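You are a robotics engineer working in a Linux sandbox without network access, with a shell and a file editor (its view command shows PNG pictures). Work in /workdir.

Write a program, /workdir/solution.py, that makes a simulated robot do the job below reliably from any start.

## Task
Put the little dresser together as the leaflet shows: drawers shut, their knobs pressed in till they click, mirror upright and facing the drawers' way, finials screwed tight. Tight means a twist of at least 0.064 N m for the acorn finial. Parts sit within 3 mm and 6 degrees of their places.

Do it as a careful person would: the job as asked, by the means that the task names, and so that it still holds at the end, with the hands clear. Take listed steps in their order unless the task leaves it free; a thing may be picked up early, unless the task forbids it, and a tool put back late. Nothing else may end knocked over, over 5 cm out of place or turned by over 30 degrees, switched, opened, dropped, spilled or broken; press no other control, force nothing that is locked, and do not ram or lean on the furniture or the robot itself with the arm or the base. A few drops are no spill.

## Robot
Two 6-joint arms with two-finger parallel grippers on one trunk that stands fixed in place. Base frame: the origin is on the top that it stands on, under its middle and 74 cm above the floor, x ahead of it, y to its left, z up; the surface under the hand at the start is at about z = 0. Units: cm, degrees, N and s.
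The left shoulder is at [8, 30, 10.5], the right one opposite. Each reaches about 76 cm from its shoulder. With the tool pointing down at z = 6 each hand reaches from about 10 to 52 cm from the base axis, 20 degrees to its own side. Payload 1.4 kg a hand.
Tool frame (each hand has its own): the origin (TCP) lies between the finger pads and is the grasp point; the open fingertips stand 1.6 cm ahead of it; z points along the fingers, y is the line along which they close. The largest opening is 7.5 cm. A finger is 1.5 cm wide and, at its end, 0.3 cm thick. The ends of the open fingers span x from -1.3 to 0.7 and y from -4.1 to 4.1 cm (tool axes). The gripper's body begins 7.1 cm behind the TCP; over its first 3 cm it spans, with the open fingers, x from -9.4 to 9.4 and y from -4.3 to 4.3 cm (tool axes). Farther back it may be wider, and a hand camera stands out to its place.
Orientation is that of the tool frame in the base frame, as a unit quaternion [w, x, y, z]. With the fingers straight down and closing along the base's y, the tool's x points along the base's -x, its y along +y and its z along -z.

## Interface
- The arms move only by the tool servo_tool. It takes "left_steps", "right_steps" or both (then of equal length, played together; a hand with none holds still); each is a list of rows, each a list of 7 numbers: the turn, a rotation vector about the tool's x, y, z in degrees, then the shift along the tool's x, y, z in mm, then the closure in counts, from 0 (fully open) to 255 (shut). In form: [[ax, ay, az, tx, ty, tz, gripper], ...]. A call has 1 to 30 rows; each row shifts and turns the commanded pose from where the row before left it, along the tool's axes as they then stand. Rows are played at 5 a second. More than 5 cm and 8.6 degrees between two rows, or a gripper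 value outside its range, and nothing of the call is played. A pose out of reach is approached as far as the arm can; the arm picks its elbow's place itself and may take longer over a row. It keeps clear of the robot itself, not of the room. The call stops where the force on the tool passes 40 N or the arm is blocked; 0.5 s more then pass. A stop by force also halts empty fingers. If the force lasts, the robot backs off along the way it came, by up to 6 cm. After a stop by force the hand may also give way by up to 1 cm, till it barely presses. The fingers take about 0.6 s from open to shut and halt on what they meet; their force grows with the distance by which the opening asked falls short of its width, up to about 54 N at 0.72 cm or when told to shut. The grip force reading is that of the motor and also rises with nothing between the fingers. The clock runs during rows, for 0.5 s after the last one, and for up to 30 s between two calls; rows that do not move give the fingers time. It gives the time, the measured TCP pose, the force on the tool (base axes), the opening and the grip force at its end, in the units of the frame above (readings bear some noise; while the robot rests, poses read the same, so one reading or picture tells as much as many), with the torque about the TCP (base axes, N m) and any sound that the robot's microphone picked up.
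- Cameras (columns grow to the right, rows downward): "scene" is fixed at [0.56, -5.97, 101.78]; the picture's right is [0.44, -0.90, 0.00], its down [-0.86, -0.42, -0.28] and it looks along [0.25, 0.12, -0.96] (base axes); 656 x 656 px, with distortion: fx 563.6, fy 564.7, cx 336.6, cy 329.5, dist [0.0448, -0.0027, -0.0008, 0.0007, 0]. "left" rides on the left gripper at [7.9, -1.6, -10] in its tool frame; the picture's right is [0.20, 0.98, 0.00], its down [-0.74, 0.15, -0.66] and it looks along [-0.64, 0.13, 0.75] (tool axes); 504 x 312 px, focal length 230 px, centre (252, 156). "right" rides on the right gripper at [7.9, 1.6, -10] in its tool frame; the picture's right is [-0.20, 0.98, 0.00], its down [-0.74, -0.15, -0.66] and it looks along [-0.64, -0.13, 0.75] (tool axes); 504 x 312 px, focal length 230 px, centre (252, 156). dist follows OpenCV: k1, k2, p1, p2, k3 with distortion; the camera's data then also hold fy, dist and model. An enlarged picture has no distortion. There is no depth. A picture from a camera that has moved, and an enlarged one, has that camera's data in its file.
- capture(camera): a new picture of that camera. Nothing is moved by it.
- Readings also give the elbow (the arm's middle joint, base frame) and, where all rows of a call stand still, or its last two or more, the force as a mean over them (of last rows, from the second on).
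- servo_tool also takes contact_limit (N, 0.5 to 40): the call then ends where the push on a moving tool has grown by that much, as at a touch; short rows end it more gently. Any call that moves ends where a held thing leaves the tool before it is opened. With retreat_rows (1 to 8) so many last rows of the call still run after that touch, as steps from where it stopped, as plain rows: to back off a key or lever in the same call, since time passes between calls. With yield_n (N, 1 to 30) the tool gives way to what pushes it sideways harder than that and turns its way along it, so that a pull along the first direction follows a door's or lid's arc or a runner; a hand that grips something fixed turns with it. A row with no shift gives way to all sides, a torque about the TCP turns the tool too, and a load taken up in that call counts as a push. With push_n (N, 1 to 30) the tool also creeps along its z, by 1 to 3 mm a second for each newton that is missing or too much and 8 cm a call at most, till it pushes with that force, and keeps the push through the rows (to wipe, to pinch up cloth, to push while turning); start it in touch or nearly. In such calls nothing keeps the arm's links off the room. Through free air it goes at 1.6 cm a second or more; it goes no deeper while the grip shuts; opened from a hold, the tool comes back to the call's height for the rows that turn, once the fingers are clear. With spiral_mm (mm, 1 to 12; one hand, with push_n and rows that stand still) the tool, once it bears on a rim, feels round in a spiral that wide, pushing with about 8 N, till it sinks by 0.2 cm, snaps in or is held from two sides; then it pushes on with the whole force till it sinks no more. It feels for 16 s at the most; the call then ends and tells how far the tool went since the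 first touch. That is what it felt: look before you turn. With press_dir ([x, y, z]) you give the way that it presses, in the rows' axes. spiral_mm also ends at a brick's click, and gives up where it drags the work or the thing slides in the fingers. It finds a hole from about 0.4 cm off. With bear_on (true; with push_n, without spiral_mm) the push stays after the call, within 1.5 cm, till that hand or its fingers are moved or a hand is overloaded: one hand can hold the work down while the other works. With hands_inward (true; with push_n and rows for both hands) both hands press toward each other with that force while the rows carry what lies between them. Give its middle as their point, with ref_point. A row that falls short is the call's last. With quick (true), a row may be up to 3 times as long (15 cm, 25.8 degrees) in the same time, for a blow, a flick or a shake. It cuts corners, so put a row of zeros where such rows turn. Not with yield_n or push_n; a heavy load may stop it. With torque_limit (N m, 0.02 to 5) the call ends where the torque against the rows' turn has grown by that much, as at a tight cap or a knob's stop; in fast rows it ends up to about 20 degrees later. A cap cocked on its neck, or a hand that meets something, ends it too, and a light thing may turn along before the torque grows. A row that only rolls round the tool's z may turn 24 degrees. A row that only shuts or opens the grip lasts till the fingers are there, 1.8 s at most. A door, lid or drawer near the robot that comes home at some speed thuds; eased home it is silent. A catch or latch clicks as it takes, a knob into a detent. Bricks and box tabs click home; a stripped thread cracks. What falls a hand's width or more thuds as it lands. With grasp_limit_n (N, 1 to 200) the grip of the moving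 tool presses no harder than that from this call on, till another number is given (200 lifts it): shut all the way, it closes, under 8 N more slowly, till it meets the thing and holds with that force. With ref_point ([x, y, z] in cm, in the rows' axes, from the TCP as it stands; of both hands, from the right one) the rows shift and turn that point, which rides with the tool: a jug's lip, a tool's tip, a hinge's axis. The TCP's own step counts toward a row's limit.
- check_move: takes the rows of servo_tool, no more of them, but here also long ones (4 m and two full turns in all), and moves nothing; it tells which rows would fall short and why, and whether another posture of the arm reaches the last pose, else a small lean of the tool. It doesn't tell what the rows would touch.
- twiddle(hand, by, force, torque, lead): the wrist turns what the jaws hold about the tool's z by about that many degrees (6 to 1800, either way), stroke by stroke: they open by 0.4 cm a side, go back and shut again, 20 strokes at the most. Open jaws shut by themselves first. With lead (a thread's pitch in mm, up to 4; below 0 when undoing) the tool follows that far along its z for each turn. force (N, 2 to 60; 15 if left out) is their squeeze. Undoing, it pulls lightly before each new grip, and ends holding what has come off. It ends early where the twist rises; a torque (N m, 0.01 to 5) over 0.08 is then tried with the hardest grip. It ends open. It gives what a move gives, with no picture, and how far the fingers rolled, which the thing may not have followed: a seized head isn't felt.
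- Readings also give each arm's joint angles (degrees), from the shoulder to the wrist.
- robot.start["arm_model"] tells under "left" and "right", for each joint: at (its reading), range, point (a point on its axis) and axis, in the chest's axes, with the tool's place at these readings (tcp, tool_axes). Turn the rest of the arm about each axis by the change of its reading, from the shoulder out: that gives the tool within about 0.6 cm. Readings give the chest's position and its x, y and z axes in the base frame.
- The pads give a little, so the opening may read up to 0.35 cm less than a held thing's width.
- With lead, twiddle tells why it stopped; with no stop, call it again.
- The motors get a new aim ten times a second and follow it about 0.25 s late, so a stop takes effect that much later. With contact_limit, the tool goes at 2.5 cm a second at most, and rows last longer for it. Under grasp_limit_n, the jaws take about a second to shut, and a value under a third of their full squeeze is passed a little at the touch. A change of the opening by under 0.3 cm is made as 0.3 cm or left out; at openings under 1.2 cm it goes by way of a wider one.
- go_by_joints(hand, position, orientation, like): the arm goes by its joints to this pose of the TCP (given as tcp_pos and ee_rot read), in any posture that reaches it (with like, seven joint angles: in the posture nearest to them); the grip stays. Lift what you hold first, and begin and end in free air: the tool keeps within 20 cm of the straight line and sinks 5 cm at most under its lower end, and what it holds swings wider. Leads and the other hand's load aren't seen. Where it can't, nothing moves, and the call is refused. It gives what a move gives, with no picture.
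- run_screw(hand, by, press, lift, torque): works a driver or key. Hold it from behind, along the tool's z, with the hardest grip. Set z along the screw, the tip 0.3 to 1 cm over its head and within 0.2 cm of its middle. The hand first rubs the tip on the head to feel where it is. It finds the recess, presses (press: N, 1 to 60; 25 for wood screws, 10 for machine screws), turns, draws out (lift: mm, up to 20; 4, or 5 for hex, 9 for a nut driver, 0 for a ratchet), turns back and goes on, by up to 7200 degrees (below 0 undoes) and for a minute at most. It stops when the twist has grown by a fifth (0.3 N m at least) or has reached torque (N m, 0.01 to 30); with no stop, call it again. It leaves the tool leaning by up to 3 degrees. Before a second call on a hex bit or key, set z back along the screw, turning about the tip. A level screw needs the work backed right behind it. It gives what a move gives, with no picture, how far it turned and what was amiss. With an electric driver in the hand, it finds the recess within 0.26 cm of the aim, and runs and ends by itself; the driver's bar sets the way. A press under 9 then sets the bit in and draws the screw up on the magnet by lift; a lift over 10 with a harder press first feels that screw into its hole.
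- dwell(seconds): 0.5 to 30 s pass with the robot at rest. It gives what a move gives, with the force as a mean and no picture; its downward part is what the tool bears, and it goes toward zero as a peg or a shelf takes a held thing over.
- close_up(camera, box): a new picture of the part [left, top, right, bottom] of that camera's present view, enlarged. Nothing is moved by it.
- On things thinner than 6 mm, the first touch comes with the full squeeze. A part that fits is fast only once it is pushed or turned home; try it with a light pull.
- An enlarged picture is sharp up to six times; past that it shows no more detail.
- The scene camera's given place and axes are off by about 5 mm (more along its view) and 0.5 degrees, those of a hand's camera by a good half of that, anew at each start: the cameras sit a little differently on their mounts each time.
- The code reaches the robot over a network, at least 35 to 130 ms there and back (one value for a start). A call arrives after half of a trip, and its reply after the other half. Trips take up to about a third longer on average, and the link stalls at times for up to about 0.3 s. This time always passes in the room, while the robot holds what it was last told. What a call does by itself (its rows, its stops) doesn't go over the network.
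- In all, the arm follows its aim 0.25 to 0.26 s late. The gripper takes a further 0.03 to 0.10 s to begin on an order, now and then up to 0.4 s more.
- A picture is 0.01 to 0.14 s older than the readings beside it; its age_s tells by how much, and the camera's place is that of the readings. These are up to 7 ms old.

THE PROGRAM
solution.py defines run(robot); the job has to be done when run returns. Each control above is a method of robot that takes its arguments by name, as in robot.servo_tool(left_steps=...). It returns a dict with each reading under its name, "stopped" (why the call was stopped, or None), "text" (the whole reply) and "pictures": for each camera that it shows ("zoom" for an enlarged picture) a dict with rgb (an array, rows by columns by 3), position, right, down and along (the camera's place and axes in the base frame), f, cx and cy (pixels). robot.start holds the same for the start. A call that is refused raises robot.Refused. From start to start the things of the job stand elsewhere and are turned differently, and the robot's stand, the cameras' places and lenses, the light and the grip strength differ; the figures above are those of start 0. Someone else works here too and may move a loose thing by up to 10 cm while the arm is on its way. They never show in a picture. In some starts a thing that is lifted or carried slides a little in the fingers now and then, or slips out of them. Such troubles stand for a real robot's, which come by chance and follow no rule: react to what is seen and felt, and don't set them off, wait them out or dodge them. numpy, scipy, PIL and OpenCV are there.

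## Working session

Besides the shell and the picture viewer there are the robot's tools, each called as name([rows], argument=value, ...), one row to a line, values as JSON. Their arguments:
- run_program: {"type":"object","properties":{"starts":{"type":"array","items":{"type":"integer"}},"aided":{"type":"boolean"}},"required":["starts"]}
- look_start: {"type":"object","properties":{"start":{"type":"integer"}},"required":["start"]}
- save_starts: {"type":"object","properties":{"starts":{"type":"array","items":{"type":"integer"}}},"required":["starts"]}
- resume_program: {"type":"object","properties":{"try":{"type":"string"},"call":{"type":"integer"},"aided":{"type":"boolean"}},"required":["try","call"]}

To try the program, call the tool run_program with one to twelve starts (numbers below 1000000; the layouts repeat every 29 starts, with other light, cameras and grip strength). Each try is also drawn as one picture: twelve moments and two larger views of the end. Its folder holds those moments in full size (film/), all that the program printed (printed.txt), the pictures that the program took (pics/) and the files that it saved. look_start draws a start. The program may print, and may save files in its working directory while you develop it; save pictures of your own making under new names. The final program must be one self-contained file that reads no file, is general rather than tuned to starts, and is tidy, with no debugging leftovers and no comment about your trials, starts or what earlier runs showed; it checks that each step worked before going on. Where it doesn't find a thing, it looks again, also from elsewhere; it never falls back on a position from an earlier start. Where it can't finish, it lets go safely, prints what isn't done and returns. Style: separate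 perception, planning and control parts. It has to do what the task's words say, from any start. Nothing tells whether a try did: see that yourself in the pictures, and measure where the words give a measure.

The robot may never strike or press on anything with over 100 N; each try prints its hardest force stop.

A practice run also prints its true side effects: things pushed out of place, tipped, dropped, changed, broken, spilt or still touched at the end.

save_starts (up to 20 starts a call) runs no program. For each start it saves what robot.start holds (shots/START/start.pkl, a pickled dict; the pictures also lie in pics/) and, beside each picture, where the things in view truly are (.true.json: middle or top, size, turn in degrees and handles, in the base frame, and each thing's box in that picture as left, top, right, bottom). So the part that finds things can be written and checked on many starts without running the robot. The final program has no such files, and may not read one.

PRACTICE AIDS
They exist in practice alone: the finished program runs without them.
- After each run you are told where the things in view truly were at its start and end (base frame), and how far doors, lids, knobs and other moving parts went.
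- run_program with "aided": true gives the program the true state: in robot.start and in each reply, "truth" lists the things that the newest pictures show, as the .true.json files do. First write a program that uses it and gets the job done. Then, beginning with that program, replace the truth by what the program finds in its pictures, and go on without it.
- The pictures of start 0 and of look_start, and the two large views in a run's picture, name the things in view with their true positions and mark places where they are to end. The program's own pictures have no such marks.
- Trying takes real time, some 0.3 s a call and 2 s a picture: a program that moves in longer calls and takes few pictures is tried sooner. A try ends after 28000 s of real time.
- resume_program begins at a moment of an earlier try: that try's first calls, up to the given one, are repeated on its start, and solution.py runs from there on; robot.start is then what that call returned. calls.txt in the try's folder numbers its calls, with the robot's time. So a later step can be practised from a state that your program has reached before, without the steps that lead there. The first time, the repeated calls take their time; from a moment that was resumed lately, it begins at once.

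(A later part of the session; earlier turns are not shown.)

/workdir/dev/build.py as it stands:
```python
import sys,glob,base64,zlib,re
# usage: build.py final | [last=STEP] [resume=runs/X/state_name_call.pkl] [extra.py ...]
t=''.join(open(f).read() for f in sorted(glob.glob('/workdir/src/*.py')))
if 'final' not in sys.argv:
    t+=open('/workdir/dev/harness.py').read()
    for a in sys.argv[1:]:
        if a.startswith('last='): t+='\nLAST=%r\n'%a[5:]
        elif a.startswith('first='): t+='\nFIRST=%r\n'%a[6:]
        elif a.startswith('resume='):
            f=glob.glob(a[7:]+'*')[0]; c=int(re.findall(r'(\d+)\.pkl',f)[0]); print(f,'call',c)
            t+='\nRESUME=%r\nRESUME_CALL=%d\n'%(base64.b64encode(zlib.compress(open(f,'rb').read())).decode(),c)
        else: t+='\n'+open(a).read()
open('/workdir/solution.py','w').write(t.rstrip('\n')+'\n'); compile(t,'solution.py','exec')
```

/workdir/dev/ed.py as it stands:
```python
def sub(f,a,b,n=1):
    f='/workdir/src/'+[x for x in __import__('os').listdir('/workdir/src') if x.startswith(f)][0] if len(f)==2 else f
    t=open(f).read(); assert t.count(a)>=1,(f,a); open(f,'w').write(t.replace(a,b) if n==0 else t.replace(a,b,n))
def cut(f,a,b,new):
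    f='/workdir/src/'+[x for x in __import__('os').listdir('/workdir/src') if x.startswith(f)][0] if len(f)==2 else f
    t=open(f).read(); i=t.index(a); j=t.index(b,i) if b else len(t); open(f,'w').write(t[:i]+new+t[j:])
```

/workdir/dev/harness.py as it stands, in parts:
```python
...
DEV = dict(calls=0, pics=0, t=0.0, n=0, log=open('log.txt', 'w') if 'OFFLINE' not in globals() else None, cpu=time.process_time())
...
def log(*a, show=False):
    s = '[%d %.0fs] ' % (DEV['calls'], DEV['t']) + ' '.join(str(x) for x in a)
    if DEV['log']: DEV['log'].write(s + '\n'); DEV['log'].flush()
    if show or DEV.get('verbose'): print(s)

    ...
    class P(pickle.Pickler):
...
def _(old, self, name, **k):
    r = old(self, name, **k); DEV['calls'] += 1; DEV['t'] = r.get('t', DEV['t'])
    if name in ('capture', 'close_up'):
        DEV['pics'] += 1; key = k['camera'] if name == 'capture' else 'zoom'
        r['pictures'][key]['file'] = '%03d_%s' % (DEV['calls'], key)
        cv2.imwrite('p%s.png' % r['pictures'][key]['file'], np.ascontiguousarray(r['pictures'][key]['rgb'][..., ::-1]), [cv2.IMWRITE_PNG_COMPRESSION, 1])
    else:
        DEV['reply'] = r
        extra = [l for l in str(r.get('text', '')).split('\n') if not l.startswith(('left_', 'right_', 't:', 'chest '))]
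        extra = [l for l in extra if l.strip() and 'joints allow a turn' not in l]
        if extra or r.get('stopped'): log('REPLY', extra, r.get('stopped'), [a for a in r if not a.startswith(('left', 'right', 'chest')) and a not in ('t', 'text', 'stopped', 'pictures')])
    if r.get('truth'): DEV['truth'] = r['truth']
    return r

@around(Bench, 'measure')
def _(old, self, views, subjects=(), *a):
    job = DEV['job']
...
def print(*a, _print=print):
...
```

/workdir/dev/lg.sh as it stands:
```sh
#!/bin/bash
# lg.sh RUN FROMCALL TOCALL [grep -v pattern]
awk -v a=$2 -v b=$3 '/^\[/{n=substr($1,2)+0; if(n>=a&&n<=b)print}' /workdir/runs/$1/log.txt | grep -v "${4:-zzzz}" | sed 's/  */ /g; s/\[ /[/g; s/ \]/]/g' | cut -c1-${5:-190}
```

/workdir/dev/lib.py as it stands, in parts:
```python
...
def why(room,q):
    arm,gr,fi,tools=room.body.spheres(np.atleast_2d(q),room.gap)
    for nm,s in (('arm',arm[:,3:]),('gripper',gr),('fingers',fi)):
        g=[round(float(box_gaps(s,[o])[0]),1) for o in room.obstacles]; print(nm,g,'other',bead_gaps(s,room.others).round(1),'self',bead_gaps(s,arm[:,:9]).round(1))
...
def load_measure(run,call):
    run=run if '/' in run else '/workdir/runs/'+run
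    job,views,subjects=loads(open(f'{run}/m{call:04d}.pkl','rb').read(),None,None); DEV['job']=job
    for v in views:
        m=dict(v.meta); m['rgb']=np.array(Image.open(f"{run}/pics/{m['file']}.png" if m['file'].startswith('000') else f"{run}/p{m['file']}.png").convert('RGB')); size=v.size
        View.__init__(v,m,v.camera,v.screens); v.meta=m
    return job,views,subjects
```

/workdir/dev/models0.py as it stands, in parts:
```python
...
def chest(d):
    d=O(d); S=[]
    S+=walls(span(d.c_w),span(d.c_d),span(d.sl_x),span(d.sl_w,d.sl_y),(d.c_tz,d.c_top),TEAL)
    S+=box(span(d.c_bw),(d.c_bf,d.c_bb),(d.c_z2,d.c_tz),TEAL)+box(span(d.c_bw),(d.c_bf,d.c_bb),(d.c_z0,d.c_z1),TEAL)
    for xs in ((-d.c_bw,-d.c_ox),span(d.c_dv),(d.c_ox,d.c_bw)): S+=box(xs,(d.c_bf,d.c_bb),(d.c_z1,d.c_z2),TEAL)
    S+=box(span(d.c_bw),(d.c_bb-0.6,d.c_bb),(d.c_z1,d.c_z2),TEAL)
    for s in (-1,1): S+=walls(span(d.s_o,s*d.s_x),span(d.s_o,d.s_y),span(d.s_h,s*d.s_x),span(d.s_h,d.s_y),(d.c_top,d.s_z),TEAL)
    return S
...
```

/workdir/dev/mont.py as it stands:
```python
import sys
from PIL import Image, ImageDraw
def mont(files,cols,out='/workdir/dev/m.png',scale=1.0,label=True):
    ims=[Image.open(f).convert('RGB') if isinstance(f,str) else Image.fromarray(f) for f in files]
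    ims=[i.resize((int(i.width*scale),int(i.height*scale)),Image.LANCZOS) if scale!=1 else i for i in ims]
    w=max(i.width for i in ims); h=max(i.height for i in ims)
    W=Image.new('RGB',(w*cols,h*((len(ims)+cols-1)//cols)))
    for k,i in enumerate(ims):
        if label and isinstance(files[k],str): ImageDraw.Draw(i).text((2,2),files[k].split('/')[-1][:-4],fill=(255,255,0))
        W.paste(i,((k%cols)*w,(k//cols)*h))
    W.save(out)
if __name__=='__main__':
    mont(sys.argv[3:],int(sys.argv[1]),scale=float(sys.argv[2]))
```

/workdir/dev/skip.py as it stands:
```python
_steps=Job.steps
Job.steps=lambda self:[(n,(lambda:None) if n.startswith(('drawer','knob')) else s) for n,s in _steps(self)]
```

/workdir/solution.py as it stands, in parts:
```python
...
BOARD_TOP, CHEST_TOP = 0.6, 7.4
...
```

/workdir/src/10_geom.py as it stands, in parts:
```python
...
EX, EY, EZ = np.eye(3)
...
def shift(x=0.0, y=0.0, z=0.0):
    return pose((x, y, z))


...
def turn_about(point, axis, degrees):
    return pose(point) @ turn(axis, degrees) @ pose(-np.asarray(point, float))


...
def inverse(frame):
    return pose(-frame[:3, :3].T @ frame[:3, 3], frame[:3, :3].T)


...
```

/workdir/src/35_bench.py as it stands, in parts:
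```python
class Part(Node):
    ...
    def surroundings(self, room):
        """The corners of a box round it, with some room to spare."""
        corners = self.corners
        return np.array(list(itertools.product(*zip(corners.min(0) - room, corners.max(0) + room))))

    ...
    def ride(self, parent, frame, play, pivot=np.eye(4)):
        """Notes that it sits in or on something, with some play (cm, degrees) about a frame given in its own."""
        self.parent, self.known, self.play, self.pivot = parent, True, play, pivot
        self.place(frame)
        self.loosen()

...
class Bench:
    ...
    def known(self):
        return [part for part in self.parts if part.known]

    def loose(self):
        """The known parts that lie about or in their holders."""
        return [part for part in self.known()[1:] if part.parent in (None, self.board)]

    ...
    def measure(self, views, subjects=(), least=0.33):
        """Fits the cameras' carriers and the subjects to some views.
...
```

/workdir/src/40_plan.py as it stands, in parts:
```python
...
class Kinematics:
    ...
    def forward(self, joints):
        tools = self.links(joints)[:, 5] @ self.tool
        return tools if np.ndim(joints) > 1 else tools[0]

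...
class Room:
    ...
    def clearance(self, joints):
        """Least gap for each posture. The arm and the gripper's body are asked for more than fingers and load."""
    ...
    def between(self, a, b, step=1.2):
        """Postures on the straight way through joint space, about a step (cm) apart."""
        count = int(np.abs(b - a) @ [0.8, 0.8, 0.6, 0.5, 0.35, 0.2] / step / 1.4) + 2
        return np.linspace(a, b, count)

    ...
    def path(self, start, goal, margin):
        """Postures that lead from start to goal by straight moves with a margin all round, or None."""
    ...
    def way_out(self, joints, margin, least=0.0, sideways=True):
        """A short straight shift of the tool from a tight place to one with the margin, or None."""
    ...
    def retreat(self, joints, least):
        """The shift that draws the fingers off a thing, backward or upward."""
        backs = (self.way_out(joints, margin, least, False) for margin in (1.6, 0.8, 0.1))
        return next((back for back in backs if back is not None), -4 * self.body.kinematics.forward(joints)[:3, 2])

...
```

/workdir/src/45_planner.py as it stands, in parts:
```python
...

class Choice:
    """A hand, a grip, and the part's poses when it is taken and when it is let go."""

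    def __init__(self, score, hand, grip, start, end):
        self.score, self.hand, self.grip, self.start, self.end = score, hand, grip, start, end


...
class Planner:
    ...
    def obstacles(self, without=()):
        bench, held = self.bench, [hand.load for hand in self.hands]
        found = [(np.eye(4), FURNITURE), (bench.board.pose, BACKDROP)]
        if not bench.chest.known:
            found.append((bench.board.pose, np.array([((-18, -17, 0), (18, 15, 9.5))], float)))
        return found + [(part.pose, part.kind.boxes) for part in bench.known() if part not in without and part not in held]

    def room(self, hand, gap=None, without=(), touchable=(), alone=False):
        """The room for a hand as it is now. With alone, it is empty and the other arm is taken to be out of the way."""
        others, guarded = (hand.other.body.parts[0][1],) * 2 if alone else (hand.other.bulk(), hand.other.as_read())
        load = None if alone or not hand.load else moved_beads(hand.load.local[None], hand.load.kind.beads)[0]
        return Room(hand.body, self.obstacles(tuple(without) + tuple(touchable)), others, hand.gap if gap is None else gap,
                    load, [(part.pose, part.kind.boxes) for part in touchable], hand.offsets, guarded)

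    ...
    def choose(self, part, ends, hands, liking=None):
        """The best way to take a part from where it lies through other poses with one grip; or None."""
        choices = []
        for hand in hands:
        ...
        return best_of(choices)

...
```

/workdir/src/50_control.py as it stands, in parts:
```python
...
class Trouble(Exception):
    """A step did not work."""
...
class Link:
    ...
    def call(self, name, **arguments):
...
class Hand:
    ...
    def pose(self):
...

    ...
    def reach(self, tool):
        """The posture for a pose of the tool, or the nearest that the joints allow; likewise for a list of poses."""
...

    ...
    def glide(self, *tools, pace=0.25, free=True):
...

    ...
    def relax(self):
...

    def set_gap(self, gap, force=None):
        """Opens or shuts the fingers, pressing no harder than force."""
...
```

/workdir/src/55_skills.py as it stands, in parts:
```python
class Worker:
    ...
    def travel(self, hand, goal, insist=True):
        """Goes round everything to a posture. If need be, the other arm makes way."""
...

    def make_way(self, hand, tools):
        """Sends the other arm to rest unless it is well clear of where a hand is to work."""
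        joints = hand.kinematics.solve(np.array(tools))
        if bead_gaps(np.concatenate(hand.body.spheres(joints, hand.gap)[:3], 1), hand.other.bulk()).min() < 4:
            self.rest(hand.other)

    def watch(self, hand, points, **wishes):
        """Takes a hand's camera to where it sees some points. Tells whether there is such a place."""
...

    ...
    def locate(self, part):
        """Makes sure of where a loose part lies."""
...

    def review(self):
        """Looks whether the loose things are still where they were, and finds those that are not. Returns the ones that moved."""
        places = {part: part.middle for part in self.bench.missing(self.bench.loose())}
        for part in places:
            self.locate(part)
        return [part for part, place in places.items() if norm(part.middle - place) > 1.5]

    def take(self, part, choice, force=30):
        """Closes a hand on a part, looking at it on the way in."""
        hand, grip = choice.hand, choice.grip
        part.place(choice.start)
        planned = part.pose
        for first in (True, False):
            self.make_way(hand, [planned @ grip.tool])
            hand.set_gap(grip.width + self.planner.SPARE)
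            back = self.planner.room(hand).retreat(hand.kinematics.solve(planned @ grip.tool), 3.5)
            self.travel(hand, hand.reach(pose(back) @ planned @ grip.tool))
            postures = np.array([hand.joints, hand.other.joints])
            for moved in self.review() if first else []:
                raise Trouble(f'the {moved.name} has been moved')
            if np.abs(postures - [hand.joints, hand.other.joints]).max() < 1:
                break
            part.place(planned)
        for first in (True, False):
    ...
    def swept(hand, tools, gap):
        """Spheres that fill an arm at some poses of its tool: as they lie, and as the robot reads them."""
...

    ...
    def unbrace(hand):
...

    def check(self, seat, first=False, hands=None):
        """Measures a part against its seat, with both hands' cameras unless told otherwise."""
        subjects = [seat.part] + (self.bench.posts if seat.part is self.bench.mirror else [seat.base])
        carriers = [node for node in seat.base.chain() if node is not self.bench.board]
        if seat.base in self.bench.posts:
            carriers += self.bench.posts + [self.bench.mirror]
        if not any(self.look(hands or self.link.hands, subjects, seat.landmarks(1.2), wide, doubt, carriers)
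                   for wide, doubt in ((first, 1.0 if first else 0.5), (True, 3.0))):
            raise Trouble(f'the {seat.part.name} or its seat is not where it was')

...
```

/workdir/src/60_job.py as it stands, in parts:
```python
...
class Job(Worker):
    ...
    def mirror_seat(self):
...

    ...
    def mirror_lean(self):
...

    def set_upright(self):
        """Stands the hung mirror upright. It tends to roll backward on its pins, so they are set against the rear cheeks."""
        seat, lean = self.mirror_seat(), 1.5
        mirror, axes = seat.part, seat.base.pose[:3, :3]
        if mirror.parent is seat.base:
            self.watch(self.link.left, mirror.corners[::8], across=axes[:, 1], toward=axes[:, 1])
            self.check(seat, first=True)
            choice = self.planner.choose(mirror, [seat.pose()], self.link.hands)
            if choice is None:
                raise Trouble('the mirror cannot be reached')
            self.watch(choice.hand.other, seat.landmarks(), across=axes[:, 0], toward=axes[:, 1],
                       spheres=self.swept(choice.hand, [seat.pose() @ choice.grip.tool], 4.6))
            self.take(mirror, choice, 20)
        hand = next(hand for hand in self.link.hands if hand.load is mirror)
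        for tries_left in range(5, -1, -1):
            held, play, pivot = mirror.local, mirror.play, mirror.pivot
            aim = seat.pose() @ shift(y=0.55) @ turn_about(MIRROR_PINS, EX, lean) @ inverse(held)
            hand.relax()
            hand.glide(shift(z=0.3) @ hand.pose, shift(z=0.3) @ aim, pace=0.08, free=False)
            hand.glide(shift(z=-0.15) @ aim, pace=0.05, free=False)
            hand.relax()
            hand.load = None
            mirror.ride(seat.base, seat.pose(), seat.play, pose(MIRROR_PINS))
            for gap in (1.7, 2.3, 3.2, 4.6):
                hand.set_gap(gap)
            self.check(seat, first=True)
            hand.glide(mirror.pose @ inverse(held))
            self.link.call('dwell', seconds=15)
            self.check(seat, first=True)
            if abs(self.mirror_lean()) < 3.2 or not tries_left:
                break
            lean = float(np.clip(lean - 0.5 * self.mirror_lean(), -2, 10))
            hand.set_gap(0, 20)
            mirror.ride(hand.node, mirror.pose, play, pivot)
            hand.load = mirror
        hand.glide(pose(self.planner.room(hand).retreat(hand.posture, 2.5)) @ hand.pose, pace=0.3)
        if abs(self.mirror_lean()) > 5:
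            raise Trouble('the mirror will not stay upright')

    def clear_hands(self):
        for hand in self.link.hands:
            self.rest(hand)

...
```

View /workdir/dev/m.png

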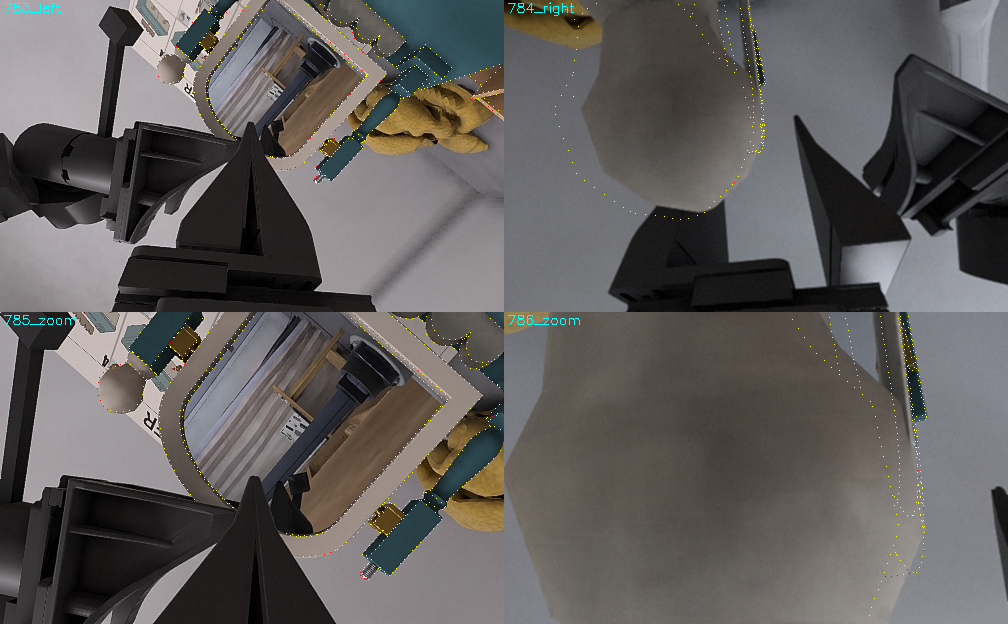

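View /workdir/runs/042_start17/film.png

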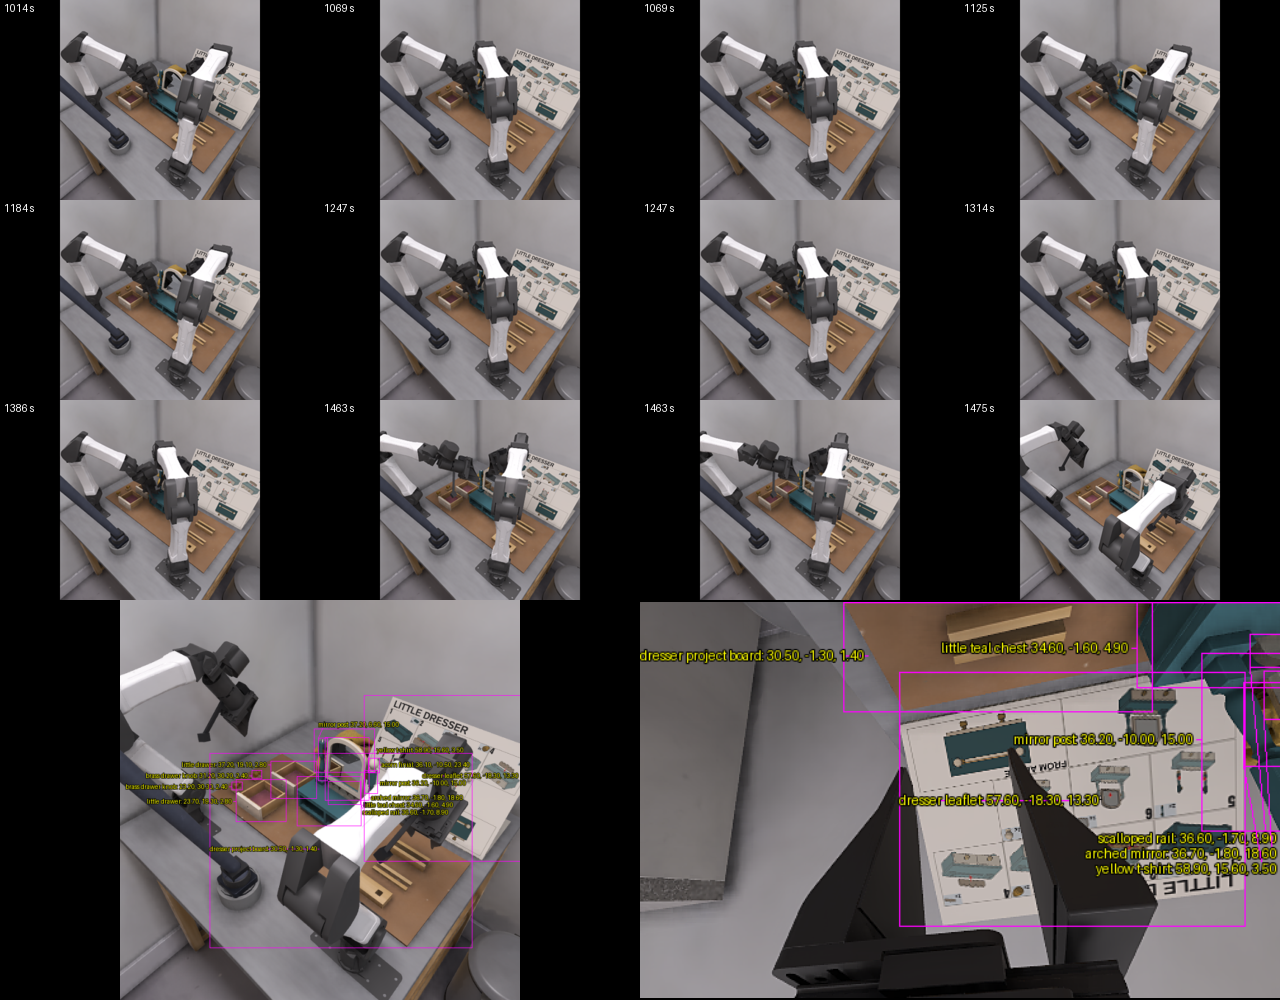

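```bash
cd /workdir; grep -h "check mirror\|TRUTH arched\|TRUTH.*mirror" runs/03[2-7]_start1?/log.txt | grep -v "post" | awk '/TRUTH/{print prev; print} {prev=$0}' | uniq | cut -c1-130 | head -30; python3 - <<'EOF'
import json
for s in (0,1,2):
  for t in json.load(open(f'/workdir/shots/{s}/pics/000_scene.true.json'))['things']:
    if 'arched' in t['name']: print(t)
EOF
sed -n '/^def mirror_shape/,/^def mirror_boxes/p' src/20_shapes.py
```

```text
[342 524s]  check mirror in 2.75 tip 2.76 aside [ 0.01  0.02 -0.  ] turn [4.9 0.1 0.1]
[414 664s] TRUTH left {'name': 'arched mirror', 'centre': [36.7, -1.7, 18.6], 'yaw': -92.0, 'tilt': 9, 'foot_top_z': [11.4, 25.8]}
[415 664s] TRUTH right {'name': 'arched mirror', 'centre': [36.7, -1.7, 18.6], 'yaw': -92.0, 'tilt': 9, 'foot_top_z': [11.4, 25.8]
{'name': 'arched mirror', 'centre': [34.4, -19.7, 7.8], 'size': [15.8, 1.2, 14.4], 'yaw': -90.0, 'tilt': 0, 'foot_top_z': [0.6, 15.0], 'box': [445, 330, 536, 384]}
{'name': 'arched mirror', 'centre': [35.9, -19.4, 7.8], 'size': [15.8, 1.2, 14.4], 'yaw': -90.0, 'tilt': 0, 'foot_top_z': [0.6, 15.0], 'box': [446, 336, 532, 403]}
{'name': 'arched mirror', 'centre': [35.5, -21.0, 7.8], 'size': [15.8, 1.2, 14.4], 'yaw': -90.0, 'tilt': 0, 'foot_top_z': [0.6, 15.0], 'box': [454, 333, 541, 389]}
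def mirror_shape():
    def arch(inset):
        angles = np.linspace(0, np.pi, 15)
        top = np.c_[(6.7 - inset) * np.cos(angles), 10.15 + (14.4 - 10.15 - inset) * np.sin(angles)]
        return np.vstack([[(6.7 - inset, inset)], top, [(inset - 6.7, inset)]])

    outer, inner = arch(0), arch(1.18)
    pieces = prism(outer, 1, 0.19, 0.6, WOOD) + prism(inner, 1, -0.03, 0.19, GLASS)
    for i in range(len(outer)):
        pieces += prism([outer[i - 1], outer[i], inner[i], inner[i - 1]], 1, -0.58, 0.19, CREAM)
    for side in (-1, 1):
        pieces += lathe([(0.26, 6.7), (0.26, 7.9)], BRASS, shift(0, -0.04, 7.78) @ turn(EY, 90 * side), 12)
    return Shape(pieces)


def mirror_boxes():
```

```bash
cd /workdir/dev; cat > e.py <<'EOF'
from ed import *
cut('60','    def set_upright','    def clear_hands','''    def set_upright(self):
        """Stands the hung mirror upright, and looks from the side whether it stays so."""
        seat, lean = self.mirror_seat(), 4.0
        mirror, ahead = seat.part, seat.base.pose[:3, 1]
        choice = self.planner.choose(mirror, [seat.pose()], self.link.hands)
        if choice is None:
            raise Trouble('the mirror cannot be reached')
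        hand = choice.hand
        for count in range(7):
            self.watch(hand.other, mirror.surroundings(0), across=ahead,
                       spheres=self.swept(hand, [shift(z=rise) @ seat.pose() @ choice.grip.tool for rise in (0, 4)], 4.6))
            for _ in range(2):
                self.check(seat, first=True, hands=[hand.other])
            if abs(self.mirror_lean()) < 2.2 + 0.4 * count:
                return
            lean = float(np.clip(lean - 0.7 * self.mirror_lean() * (count > 0), -2, 12))
            choice.start = mirror.pose
            self.take(mirror, choice, 20)
            self.rehang(hand, seat, lean)
            self.link.call('dwell', seconds=12)
        raise Trouble('the mirror will not stay upright')

    def rehang(self, hand, seat, lean):
        """Sets the mirror's pins down against the rear cheeks of the cradles, which keep it from rolling backward."""
        aim = seat.pose() @ shift(y=0.55) @ turn_about(MIRROR_PINS, EX, lean) @ inverse(seat.part.local)
        try:
            hand.relax()
            hand.glide(shift(z=0.3) @ hand.pose, shift(z=0.3) @ aim, pace=0.08, free=False)
            hand.glide(shift(z=-0.15) @ aim, pace=0.05, free=False)
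        finally:
            hand.load = None
            seat.part.ride(seat.base, seat.pose(), seat.play, pose(MIRROR_PINS))
            hand.relax()
            for gap in (1.7, 2.3, 3.2, 4.2):
                hand.set_gap(gap)
        hand.glide(pose(self.planner.room(hand).retreat(hand.posture, 2.5)) @ hand.pose, pace=0.3)

''')
sub('55','''                self.locate(part)
                raise Trouble(f'the {part.name} is not where''','''                if part in self.bench.loose():
                    self.locate(part)
                raise Trouble(f'the {part.name} is not where''')
H='/workdir/dev/harness.py'
sub(H,"    if r.get('truth'): DEV['truth'] = r['truth']\n","""    if r.get('truth'):
        DEV['truth'] = r['truth']; now = [(t['centre'], t['tilt']) for t in r['truth'] if 'arched' in t['name']]
        if now and now != DEV.get('mirror') and now[0][0][2] > 18.3 and now[0][0][2] < 19: log('TRUE mirror', now)
        DEV['mirror'] = now or DEV.get('mirror')
""")
EOF
python3 e.py; cd ..;  python3 dev/build.py first=mirrorupright resume=runs/041_start17/state_end dev/skip.py
```

```text
runs/041_start17/state_end_747.pkl call 747
```

resume_program(try="041_start17", call=747, aided=true)

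```text
start 17: the program ran to its end; ended at 1459 s after 68 calls; force stops 0; side effects: none; picture: runs/043_start17/film.png
truly, at the start (base frame, cm): little teal chest middle [27.0, 1.1, 4.9], turned -18.0 degrees; little drawer middle [23.7, 19.3, 2.8], turned -91.0 degrees; little drawer middle [37.2, 19.1, 2.8], turned -91.0 degrees; scalloped rail middle [27.7, -24.8, 2.4], turned -91.0 degrees; mirror post middle [20.8, -19.2, 8.4], turned -91.0 degrees; arched mirror middle [35.7, -24.9, 7.8], turned -91.0 degrees; brass drawer knob middle [23.2, 30.3, 2.4], turned -91.0 degrees; brass drawer knob middle [31.2, 30.2, 2.4], turned -91.0 degrees; acorn finial middle [12.6, -21.1, 1.2], turned 139.0 degrees; acorn finial middle [29.4, -13.1, 1.8], turned -109.0 degrees; dresser leaflet middle [57.6, -18.3, 13.3], turned -90.0 degrees; yellow t-shirt middle [58.9, 15.6, 3.5], its own corners (two of the hem, then the upper outer ends) [[61.3, 9.6, 0.1], [56.6, 14.7, 0.1], [60.0, 26.2, 0.1], [62.8, 18.0, 0.1]], the middle of its top edge [61.0, 17.2, 7.7], 17% lying open; dresser project board middle [30.5, -1.3, 1.4], turned -91.0 degrees
truly, at the end (base frame, cm): little teal chest middle [35.4, -2.6, 4.9], turned -97.0 degrees; little drawer middle [23.7, 19.3, 2.8], turned -91.0 degrees; little drawer middle [37.2, 19.1, 2.8], turned -91.0 degrees; scalloped rail middle [37.5, -2.8, 8.9], turned -96.0 degrees; mirror post middle [38.4, 5.4, 15.0], turned -97.0 degrees; mirror post middle [36.5, -11.1, 15.0], turned 84.0 degrees; arched mirror middle [48.4, -3.0, 5.8], turned -96.0 degrees; brass drawer knob middle [23.2, 30.3, 2.4], turned -91.0 degrees; brass drawer knob middle [31.2, 30.2, 2.4], turned -91.0 degrees; acorn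 finial middle [36.5, -11.6, 23.4], turned 108.0 degrees; yellow t-shirt middle [58.9, 15.6, 3.5], its own corners (two of the hem, then the upper outer ends) [[61.3, 9.6, 0.1], [56.6, 14.7, 0.1], [60.0, 26.2, 0.1], [62.8, 18.0, 0.1]], the middle of its top edge [61.0, 17.2, 7.7], 17% lying open; dresser project board middle [30.5, -1.3, 1.4], turned -91.0 degrees; dresser leaflet middle [58.1, -18.4, 13.3], turned -92.0 degrees
[764] mirror upright: the mirror is not where it was
[784] mirror upright: the mirror is not where it was
[795] mirror upright: the mirror or its seat is not where it was
[805] mirror upright: the mirror or its seat is not where it was
[815] mirror upright: the mirror or its seat is not where it was
[815 1457s] FAILED mirror upright Trouble('mirror upright failed')
[815 1457s] end pics 50 cpu 21 wall 111
```

```bash
cd /workdir; dev/lg.sh 043_start17 747 1000 'measure\|glide\|review' 150 | head -70
```

```text
[747 1394s] == mirror upright
[748 1400s] TRUE mirror [([36.5, -1.7, 18.6], 10)]
[748 1400s] travel right to [37.46 -24.63 21.98] q [-5. -5. 4. -23. 39. 54.] left [-0.51 0.26 0.23 0.19 0.49 0.81] cpu 0.1
[750 1400s] check mirror in 2.81 tip 2.83 aside [-0.07 -0.1 -0.] turn [-10. 0. 1.]
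[754 1400s] check mirror in 2.86 tip 2.84 aside [-0.16 -0.07 0.] turn [-10.3 -0.2 0.1]
[754 1400s] lean -10.3 [([36.5, -1.7, 18.6], 10)]
[754 1400s] lean -10.3 [([36.5, -1.7, 18.6], 10)]
[754 1400s] take mirror left z [-0.14 -0.86 -0.49] x [-0.12 0.51 -0.85] depth 0.3 score 6.43
[755 1403s] TRUE mirror [([36.5, -1.7, 18.6], 11)]
[755 1403s] gap left 2.58 None -> 2.52 0.1
[757 1407s] TRUE mirror [([36.7, -1.8, 18.6], 15)]
[759 1418s] travel left to [38.87 3.83 27.8] q [-21. 26. -42. -5. -59. -55.] left [0.41 -0.8 1.66 -0.29 -0.58 0.14] cpu 0.1
[764 1418s] TROUBLE mirror upright: the mirror is not where it was < set_upright take
[771 1427s] travel left to [38.94 10.33 27.11] q [-27. 6. -21. -9. -24. -108.] left [-0.33 0.23 -0.5 0.82 0.08 -0.62] cpu 0.0
[775 1427s] check mirror in 2.90 tip 2.86 aside [-0.16 0.03 -0.] turn [-6.6 -0.2 -0.6]
[777 1427s] check mirror in 2.90 tip 2.86 aside [-0.17 0.02 0.] turn [-6.7 -0.2 -0.6]
[777 1427s] lean -6.7 [([48.4, -3.0, 5.8], 129)]
[777 1427s] lean -6.7 [([48.4, -3.0, 5.8], 129)]
[777 1427s] take mirror right z [0.03 0.86 -0.5] x [-0.15 -0.49 -0.86] depth 0.3 score 6.50
[778 1433s] gap right 2.58 None -> 2.65 0.0
[779 1438s] travel right to [38.23 -2.23 28.51] q [26. 13. -24. -29. 50. 35.] left [0.48 -1.08 1.14 -1.13 0.08 -0.36] cpu 0.1
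[784 1438s] TROUBLE mirror upright: the mirror is not where it was < set_upright take
[791 1446s] travel left to [44.62 20.34 22.12] q [-2. 19. -24. -11. -43. -67.] left [0.16 0.6 0.22 0.29 -0.44 -0.06] cpu 0.0
[795 1446s] check mirror in 2.90 tip 2.86 aside [-0.17 0.02 0.] turn [-6.7 -0.2 -0.6]
[795 1446s] TROUBLE mirror upright: the mirror or its seat is not where it was < set_upright check
[805 1451s] check mirror in 2.90 tip 2.86 aside [-0.17 0.02 0.] turn [-6.7 -0.2 -0.6]
[805 1451s] TROUBLE mirror upright: the mirror or its seat is not where it was < set_upright check
[815 1457s] check mirror in 2.90 tip 2.86 aside [-0.17 0.02 -0.] turn [-6.7 -0.2 -0.6]
[815 1457s] TROUBLE mirror upright: the mirror or its seat is not where it was < set_upright check
[815 1457s] FAILED mirror upright Trouble('mirror upright failed')
[815 1457s] Traceback (most recent call last):
[815 1457s] end pics 50 cpu 21 wall 111
```

```bash
cd /workdir; dev/lg.sh 043_start17 754 777 'zzz' 210 | grep -v TRUE | grep 'measure\|review\|glide'; cd dev; cat > t31.py <<'EOF'
from lib import *
job,views,subs=load_measure('043_start17',754); B=job.bench; B.measure(views,subs)
h=job.link.left; P=job.planner
print([p.name for p in B.known()]); print(h.pose[:3,3],h.pose[:3,2],h.gap,h.posture)
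for gap in (0,2.58):
    why(P.room(h,gap),h.posture)
q=h.reach(shift(z=2)@h.pose); room=P.room(h,2.58); why(room,q)
goal=np.array([-21,26,-42,-5,-59,-55.]); print(room.clearance(goal))
for m in (1.5,0.8):
    way=room.path(q,goal,m); 
    if way is not None:
        print(m,np.array(way).round(0)); d=np.vstack([room.between(a,b) for a,b in zip(way,way[1:])]); print(room.clearance(d).round(1)); print(h.kinematics.forward(d)[::3,:3,3].round(1).tolist()); break
EOF
python3 t31.py; python3 -c "
from lib import *
fs=sorted(glob.glob('/workdir/runs/043_start17/film/*'));print(fs)
mont([np.array(Image.open(f).convert('RGB')) for f in fs[1:5]],2,'/workdir/dev/m.png')"
```

```text
[754 1400s] measure 2 mirror ev 0.56/309 mv 0.23/2.7 post ev 0.72/141 mv 0.47/2.1 post ev 0.73/247 mv 0.04/0.5 chest ev 0.73/86 mv 0.23/1.7 hands 0.00/0.0 0.01/0.0 cpu 0.5
[757 1407s] glide left want [-0. -1. -3.8 4.8 0. 0.] left [-0.07 -0.16 -0.67 -0.85 -0.05 0.04] err [0.34 -0.48 0.73]
[763 1418s] measure 4 hands 1.17/2.8 0.03/0.1 cpu 0.4
[763 1418s] review che 0.81/276 dra 0.76/557 dra 0.84/470 kno 0.67/150 kno 0.65/74 [] cpu 0.9
[764 1418s] measure 1 mirror ev 0.00/0 mv 0.00/0.0 ABSENT hands 0.05/0.2 0.00/0.0 cpu 0.2
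[770 1422s] measure 4 hands 0.03/0.1 0.02/0.1 cpu 0.3
[770 1422s] review che 0.84/279 dra 0.77/560 dra 0.84/471 kno 0.68/147 kno 0.62/76 [] cpu 0.8
[773 1427s] measure 2 mirror ev 0.00/0 mv 0.36/1.6 ABSENT post ev 0.52/302 mv 0.61/1.5 post ev 0.52/70 mv 0.17/1.8 chest ev 0.56/290 mv 0.35/1.6 hands 1.51/1.4 0.00/0.0 cpu 2.9
[775 1427s] measure 2 mirror ev 0.36/139 mv 0.61/3.8 post ev 0.69/304 mv 0.13/0.8 post ev 0.76/60 mv 0.22/0.7 chest ev 0.66/274 mv 0.09/0.1 hands 0.06/0.1 0.00/0.0 cpu 0.7
[777 1427s] measure 2 mirror ev 0.37/136 mv 0.02/0.1 post ev 0.69/296 mv 0.04/0.3 post ev 0.75/56 mv 0.03/0.1 chest ev 0.65/265 mv 0.04/0.0 hands 0.04/0.1 0.00/0.0 cpu 0.7
['board', 'chest', 'drawer', 'drawer', 'knob', 'knob', 'rail', 'post', 'post', 'mirror', 'finial']
[32.61  6.43  9.65] [ 0.68  0.01 -0.74] 0.0 [-49.37  -7.48  36.31 -59.31  31.11  92.71]
arm [2.5, 2.5, 2.5, 2.5, 2.5, 2.5, 2.5, 2.5, 2.5, 2.5, 2.5, 2.5, 2.5] other [23.2] self [-7.4]
gripper [2.5, 2.5, 2.5, 2.5, 2.5, 2.5, 2.5, 2.5, 2.5, 2.5, 2.5, 2.5, 2.5] other [23.7] self [20.]
fingers [2.5, 2.5, 2.5, 0.1, 2.5, 2.5, 2.5, 2.5, 2.5, 2.4, 2.5, 2.5, 2.5] other [28.8] self [23.8]
arm [2.5, 2.5, 2.5, 2.5, 2.5, 2.5, 2.5, 2.5, 2.5, 2.5, 2.5, 2.5, 2.5] other [23.2] self [-7.4]
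gripper [2.5, 2.5, 2.5, 2.5, 2.5, 2.5, 2.5, 2.5, 2.5, 2.5, 2.5, 2.5, 2.5] other [23.7] self [20.]
fingers [2.5, 2.5, 2.5, -0.4, 2.5, 2.5, 2.5, 2.5, 2.3, 1.7, 2.5, 1.3, 2.5] other [27.8] self [22.6]
arm [2.5, 2.5, 2.5, 2.5, 2.5, 2.5, 2.5, 2.5, 2.5, 2.5, 2.5, 2.5, 2.5] other [22.9] self [-7.4]
gripper [2.5, 2.5, 2.5, 2.5, 2.5, 2.5, 2.5, 2.5, 2.5, 2.5, 2.5, 2.5, 2.5] other [23.3] self [20.6]
fingers [2.5, 2.5, 2.5, 1.5, 2.5, 2.5, 2.5, 2.5, 2.5, 1.6, 2.5, 0.6, 2.5] other [27.4] self [22.9]
[2.1]
1.5 [[-49.  -8.  33. -55.  31.  93.]
 [-50.  -9.  32. -53.  32.  94.]
 [-51. -10.  31. -51.  32.  94.]
 [-51. -10.  12. -32.  32.  94.]
 [-21.  12. -54. -15. -59. -55.]
 [-21.  26. -42.  -5. -59. -55.]]
[0.6 0.8 1.1 1.1 1.4 1.6 1.6 1.7 1.7 1.8 1.9 1.9 2.  2.1 2.2 2.2 2.2 2.2 2.2 2.2 2.2 2.2 2.2 2.2 2.2 2.2 2.2 2.2 2.2 2.2 2.2 2.2 2.2 2.2 2.2 2.2 2.2 2.2 2.2 2.2 2.2 2.2 2.2 2.2 2.2 2.2 2.2 2.2 2.2
 2.2 2.2 2.2 2.2 2.2 2.2 2.2 2.2 2.2 2.2 2.2 2.2 2.2 2.2 2.2 2.2 2.2 2.2 2.2 2.2 2.2 2.2 2.2 2.2 2.2 2.2 2.2 2.2 2.2 2.2 2.2 2.2 2.2 2.2 2.2 2.2 2.2 2.2 2.2 2.2 2.2 2.2 2.2 2.2 2.2 2.2 2.2 2.2 2.2
 2.2 2.2 2.2 2.2 2.2 2.2 2.2 2.2 2.2 2.2 2.2 2.2 2.2 2.2 2.2 2.2 2.2 2.2 2.2 2.2 2.2 2.2 2.2 2.2 2.2 2.2 2.2 2.2 2.1]
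[[32.6, 6.4, 11.7], [32.1, 6.4, 12.2], [31.6, 6.4, 12.8], [31.7, 6.2, 14.6], [31.8, 6.2, 16.5], [31.8, 6.2, 18.3], [31.7, 6.3, 20.2], [31.6, 6.3, 20.9], [31.5, 5.9, 21.4], [31.5, 5.6, 21.9], [31.4, 5.3, 22.5], [31.4, 5.1, 23.1], [31.4, 4.9, 23.8], [31.4, 4.7, 24.4], [31.4, 4.5, 25.1], [31.5, 4.4, 25.8], [31.6, 4.3, 26.5], [31.6, 4.2, 27.3], [31.8, 4.2, 28.0], [31.9, 4.2, 28.8], [32.1, 4.2, 29.6], [32.3, 4.2, 30.4], [32.5, 4.2, 31.2], [32.7, 4.2, 32.0], [32.9, 4.3, 32.8], [33.1, 4.4, 33.6], [33.4, 4.4, 34.4], [33.6, 4.5, 35.3], [33.9, 4.6, 36.1], [34.2, 4.7, 37.0], [34.4, 4.7, 37.9], [34.6, 4.8, 38.8], [34.8, 4.9, 39.7], [35.0, 5.0, 40.7], [35.2, 5.1, 41.7], [35.3, 5.2, 42.7], [35.4, 5.3, 43.7], [35.4, 5.4, 44.7], [36.4, 5.1, 42.3], [37.5, 4.6, 38.6], [38.3, 4.3, 35.0], [38.8, 4.2, 31.5], [38.9, 4.1, 28.1]]
['/workdir/runs/043_start17/film/00_1394s.png', '/workdir/runs/043_start17/film/01_1394s.png', '/workdir/runs/043_start17/film/02_1394s.png', '/workdir/runs/043_start17/film/03_1394s.png', '/workdir/runs/043_start17/film/04_1394s.png', '/workdir/runs/043_start17/film/05_1394s.png', '/workdir/runs/043_start17/film/06_1459s.png', '/workdir/runs/043_start17/film/07_1459s.png', '/workdir/runs/043_start17/film/08_1459s.png', '/workdir/runs/043_start17/film/09_1459s.png', '/workdir/runs/043_start17/film/10_1459s.png', '/workdir/runs/043_start17/film/11_1459s.png']
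```

```bash
cd /workdir/dev; cat > e.py <<'EOF'
from ed import *
sub('45','''        return found + [(part.pose''','''        if bench.mirror.parent is bench.chest and bench.mirror not in without:
            found.append((bench.chest.pose, MIRROR_SWING))
        return found + [(part.pose''')
sub('45','''

class Choice:''','''# The room in which the hung mirror's lower half swings, in the chest's frame.
MIRROR_SWING = np.array([((-6.7, -0.3, CHEST_TOP), (6.7, 4.5, 14.0)), ((-6.7, 0.6, 14.0), (6.7, 3.6, 17.0))])


class Choice:''')
sub('55','''    def make_way(''','''    def open_up(self, hand, gap):
        """Sets the gap of an empty hand, after taking it to where there is room for that."""
        self.unbrace(hand)
        back = self.planner.room(hand, gap).way_out(hand.posture, 1.6) if gap > hand.gap + 0.3 else None
        if back is not None and back.any():
            hand.glide(pose(back) @ hand.pose, pace=0.4)
        hand.set_gap(gap)

    def make_way(''')
sub('55','hand.set_gap(grip.width + self.planner.SPARE)\n','self.open_up(hand, grip.width + self.planner.SPARE)\n')
sub('60','''        hand.set_gap(gap)
        self.travel(hand, hand.reach(shift(z=3.0) @ tools[0]''','''        self.open_up(hand, gap)
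        self.travel(hand, hand.reach(shift(z=3.0) @ tools[0]''')
sub('55','def check(self, seat, first=False, hands=None):','def check(self, seat, first=False, hands=None, least=0.33):')
sub('55','wide, doubt, carriers)\n','wide, doubt, carriers, least)\n')
sub('60','self.check(seat, first=True, hands=[hand.other])','self.check(seat, first=True, hands=[hand.other], least=0.42)')
EOF
python3 e.py; cd ..;  python3 dev/build.py first=mirrorupright resume=runs/041_start17/state_end dev/skip.py
```

```text
runs/041_start17/state_end_747.pkl call 747
```

resume_program(try="041_start17", call=747, aided=true)

```text
start 17: the program ran to its end; ended at 1514 s after 65 calls; force stops 0; side effects: none; picture: runs/044_start17/film.png
truly, at the start (base frame, cm): little teal chest middle [27.0, 1.1, 4.9], turned -18.0 degrees; little drawer middle [23.7, 19.3, 2.8], turned -91.0 degrees; little drawer middle [37.2, 19.1, 2.8], turned -91.0 degrees; scalloped rail middle [27.7, -24.8, 2.4], turned -91.0 degrees; mirror post middle [20.8, -19.2, 8.4], turned -91.0 degrees; arched mirror middle [35.7, -24.9, 7.8], turned -91.0 degrees; brass drawer knob middle [23.2, 30.3, 2.4], turned -91.0 degrees; brass drawer knob middle [31.2, 30.2, 2.4], turned -91.0 degrees; acorn finial middle [12.6, -21.1, 1.2], turned 139.0 degrees; acorn finial middle [29.4, -13.1, 1.8], turned -109.0 degrees; dresser leaflet middle [57.6, -18.3, 13.3], turned -90.0 degrees; yellow t-shirt middle [58.9, 15.6, 3.5], its own corners (two of the hem, then the upper outer ends) [[61.3, 9.6, 0.1], [56.6, 14.7, 0.1], [60.0, 26.2, 0.1], [62.8, 18.0, 0.1]], the middle of its top edge [61.0, 17.2, 7.7], 17% lying open; dresser project board middle [30.5, -1.3, 1.4], turned -91.0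 degrees
truly, at the end (base frame, cm): little teal chest middle [34.6, -1.6, 4.9], turned -94.0 degrees; little drawer middle [23.7, 19.3, 2.8], turned -91.0 degrees; little drawer middle [37.2, 19.1, 2.8], turned -91.0 degrees; scalloped rail middle [36.6, -1.7, 8.9], turned -93.0 degrees; mirror post middle [37.2, 6.6, 15.0], turned -93.0 degrees; mirror post middle [36.2, -10.0, 15.0], turned 86.0 degrees; arched mirror middle [36.7, -1.6, 18.6], turned -94.0 degrees; brass drawer knob middle [23.2, 30.3, 2.4], turned -91.0 degrees; brass drawer knob middle [31.2, 30.2, 2.4], turned -91.0 degrees; acorn finial middle [36.1, -10.5, 23.4], turned 111.0 degrees; dresser project board middle [30.5, -1.3, 1.4], turned -91.0 degrees; dresser leaflet middle [57.6, -18.3, 13.3], turned -90.0 degrees; yellow t-shirt middle [58.9, 15.6, 3.5], its own corners (two of the hem, then the upper outer ends) [[61.3, 9.6, 0.1], [56.6, 14.7, 0.1], [60.0, 26.2, 0.1], [62.8, 18.0, 0.1]], the middle of its top edge [61.0, 17.2, 7.7], 17% lying open
[812 1514s] end pics 26 cpu 8 wall 224
```

```bash
cd /workdir; dev/lg.sh 044_start17 747 1000 'measure\|glide\|review' 130 | head -60
```

```text
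[747 1394s] == mirror upright
[748 1400s] TRUE mirror [([36.5, -1.7, 18.6], 10)]
[748 1400s] travel right to [37.42 -24.52 21.87] q [-5. -5. 4. -23. 39. 54.] left [-0.73 -0.06 0.41 -0.2 0.5 0.61] cpu 0.1
[750 1400s] check mirror in 2.83 tip 2.85 aside [-0.07 -0.09 -0.] turn [-10. 0.1 1.]
[754 1400s] check mirror in 2.89 tip 2.86 aside [-0.16 -0.06 0.] turn [-10.3 -0.2 0.]
[754 1400s] lean -10.3 [([36.5, -1.7, 18.6], 10)]
[754 1400s] lean -10.3 [([36.5, -1.7, 18.6], 10)]
[754 1400s] take mirror left z [-0.14 -0.86 -0.49] x [-0.12 0.51 -0.85] depth 0.3 score 6.43
[755 1404s] TRUE mirror [([36.5, -1.7, 18.6], 11)]
[758 1408s] gap left 2.58 None -> 2.59 0.1
[760 1419s] travel left to [37.89 1.04 28.65] q [-25. 27. -45. -9. -57. -48.] left [0.38 -0.61 1.25 -1.31 -0.11 0.12] cpu 0.1
[769 1427s] TRUE mirror [([36.5, -1.8, 18.6], 10)]
[769 1427s] gap left 0 20 -> 1.19 22.5
[771 1435s] TRUE mirror [([36.8, -1.8, 18.6], 0)]
[772 1437s] TRUE mirror [([36.9, -1.8, 18.6], 3)]
[773 1439s] TRUE mirror [([36.9, -1.9, 18.6], 4)]
[775 1441s] TRUE mirror [([36.7, -1.8, 18.6], 0)]
[775 1441s] gap left 1.7 None -> 1.69 0.1
[776 1442s] TRUE mirror [([36.7, -1.8, 18.6], 3)]
[776 1442s] gap left 2.3 None -> 2.39 0.0
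[777 1443s] TRUE mirror [([36.6, -1.8, 18.6], 5)]
[777 1443s] gap left 3.2 None -> 3.19 0.0
[778 1444s] gap left 4.2 None -> 4.28 0.0
[782 1459s] check mirror in 2.78 tip 2.77 aside [-0.01 0.01 -0.] turn [-5. -0. -0.1]
[784 1459s] check mirror in 2.78 tip 2.77 aside [-0.02 0.02 -0.] turn [-5.1 -0.1 -0.2]
[784 1459s] lean -5.1 [([36.6, -1.8, 18.6], 5)]
[784 1459s] lean -5.1 [([36.6, -1.8, 18.6], 5)]
[784 1459s] take mirror left z [-0.1 -0.86 -0.5] x [-0.05 0.5 -0.86] depth 0.3 score 6.43
[785 1462s] gap left 2.58 None -> 2.79 0.0
[786 1464s] travel left to [37.13 -1.13 29.04] q [-30. 22. -36. -20. -53. -43.] left [0.36 0.55 -0.38 0.3 -0.8 -0.14] cpu 0.0
[795 1472s] TRUE mirror [([36.8, -1.8, 18.6], 6)]
[795 1472s] gap left 0 20 -> 1.19 21.8
[797 1479s] TRUE mirror [([37.0, -1.6, 18.6], 4)]
[798 1481s] TRUE mirror [([37.1, -1.6, 18.6], 6)]
[799 1484s] TRUE mirror [([37.1, -1.6, 18.6], 7)]
[801 1486s] TRUE mirror [([36.7, -1.6, 18.6], 2)]
[801 1486s] gap left 1.7 None -> 1.69 0.0
[802 1487s] TRUE mirror [([36.7, -1.6, 18.6], 1)]
[802 1487s] gap left 2.3 None -> 2.39 0.1
[803 1488s] TRUE mirror [([36.7, -1.6, 18.6], 3)]
[803 1488s] gap left 3.2 None -> 3.19 0.0
[804 1489s] gap left 4.2 None -> 4.28 0.0
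[808 1504s] check mirror in 2.77 tip 2.77 aside [-0.02 -0.02 0.] turn [-2.4 0. -0.2]
[810 1504s] check mirror in 2.77 tip 2.77 aside [-0.02 -0.01 0.] turn [-2.4 -0. -0.3]
[810 1504s] lean -2.4 [([36.7, -1.6, 18.6], 3)]
[810 1504s] == hands clear
[811 1511s] travel left to [27.34 29.86 19.53] q [0. -28. 22. -24. 0. 0.] left [0.18 1.16 -0.45 0.21 0.26 -0.05] cpu 0.0
[812 1514s] travel right to [27.64 -29.92 19.28] q [0. -28. 22. -24. 0. 0.] left [-0. 0.2 -0.39 0.53 -0.3 -0.29] cpu 0.0
[812 1514s] end pics 26 cpu 8 wall 224
```

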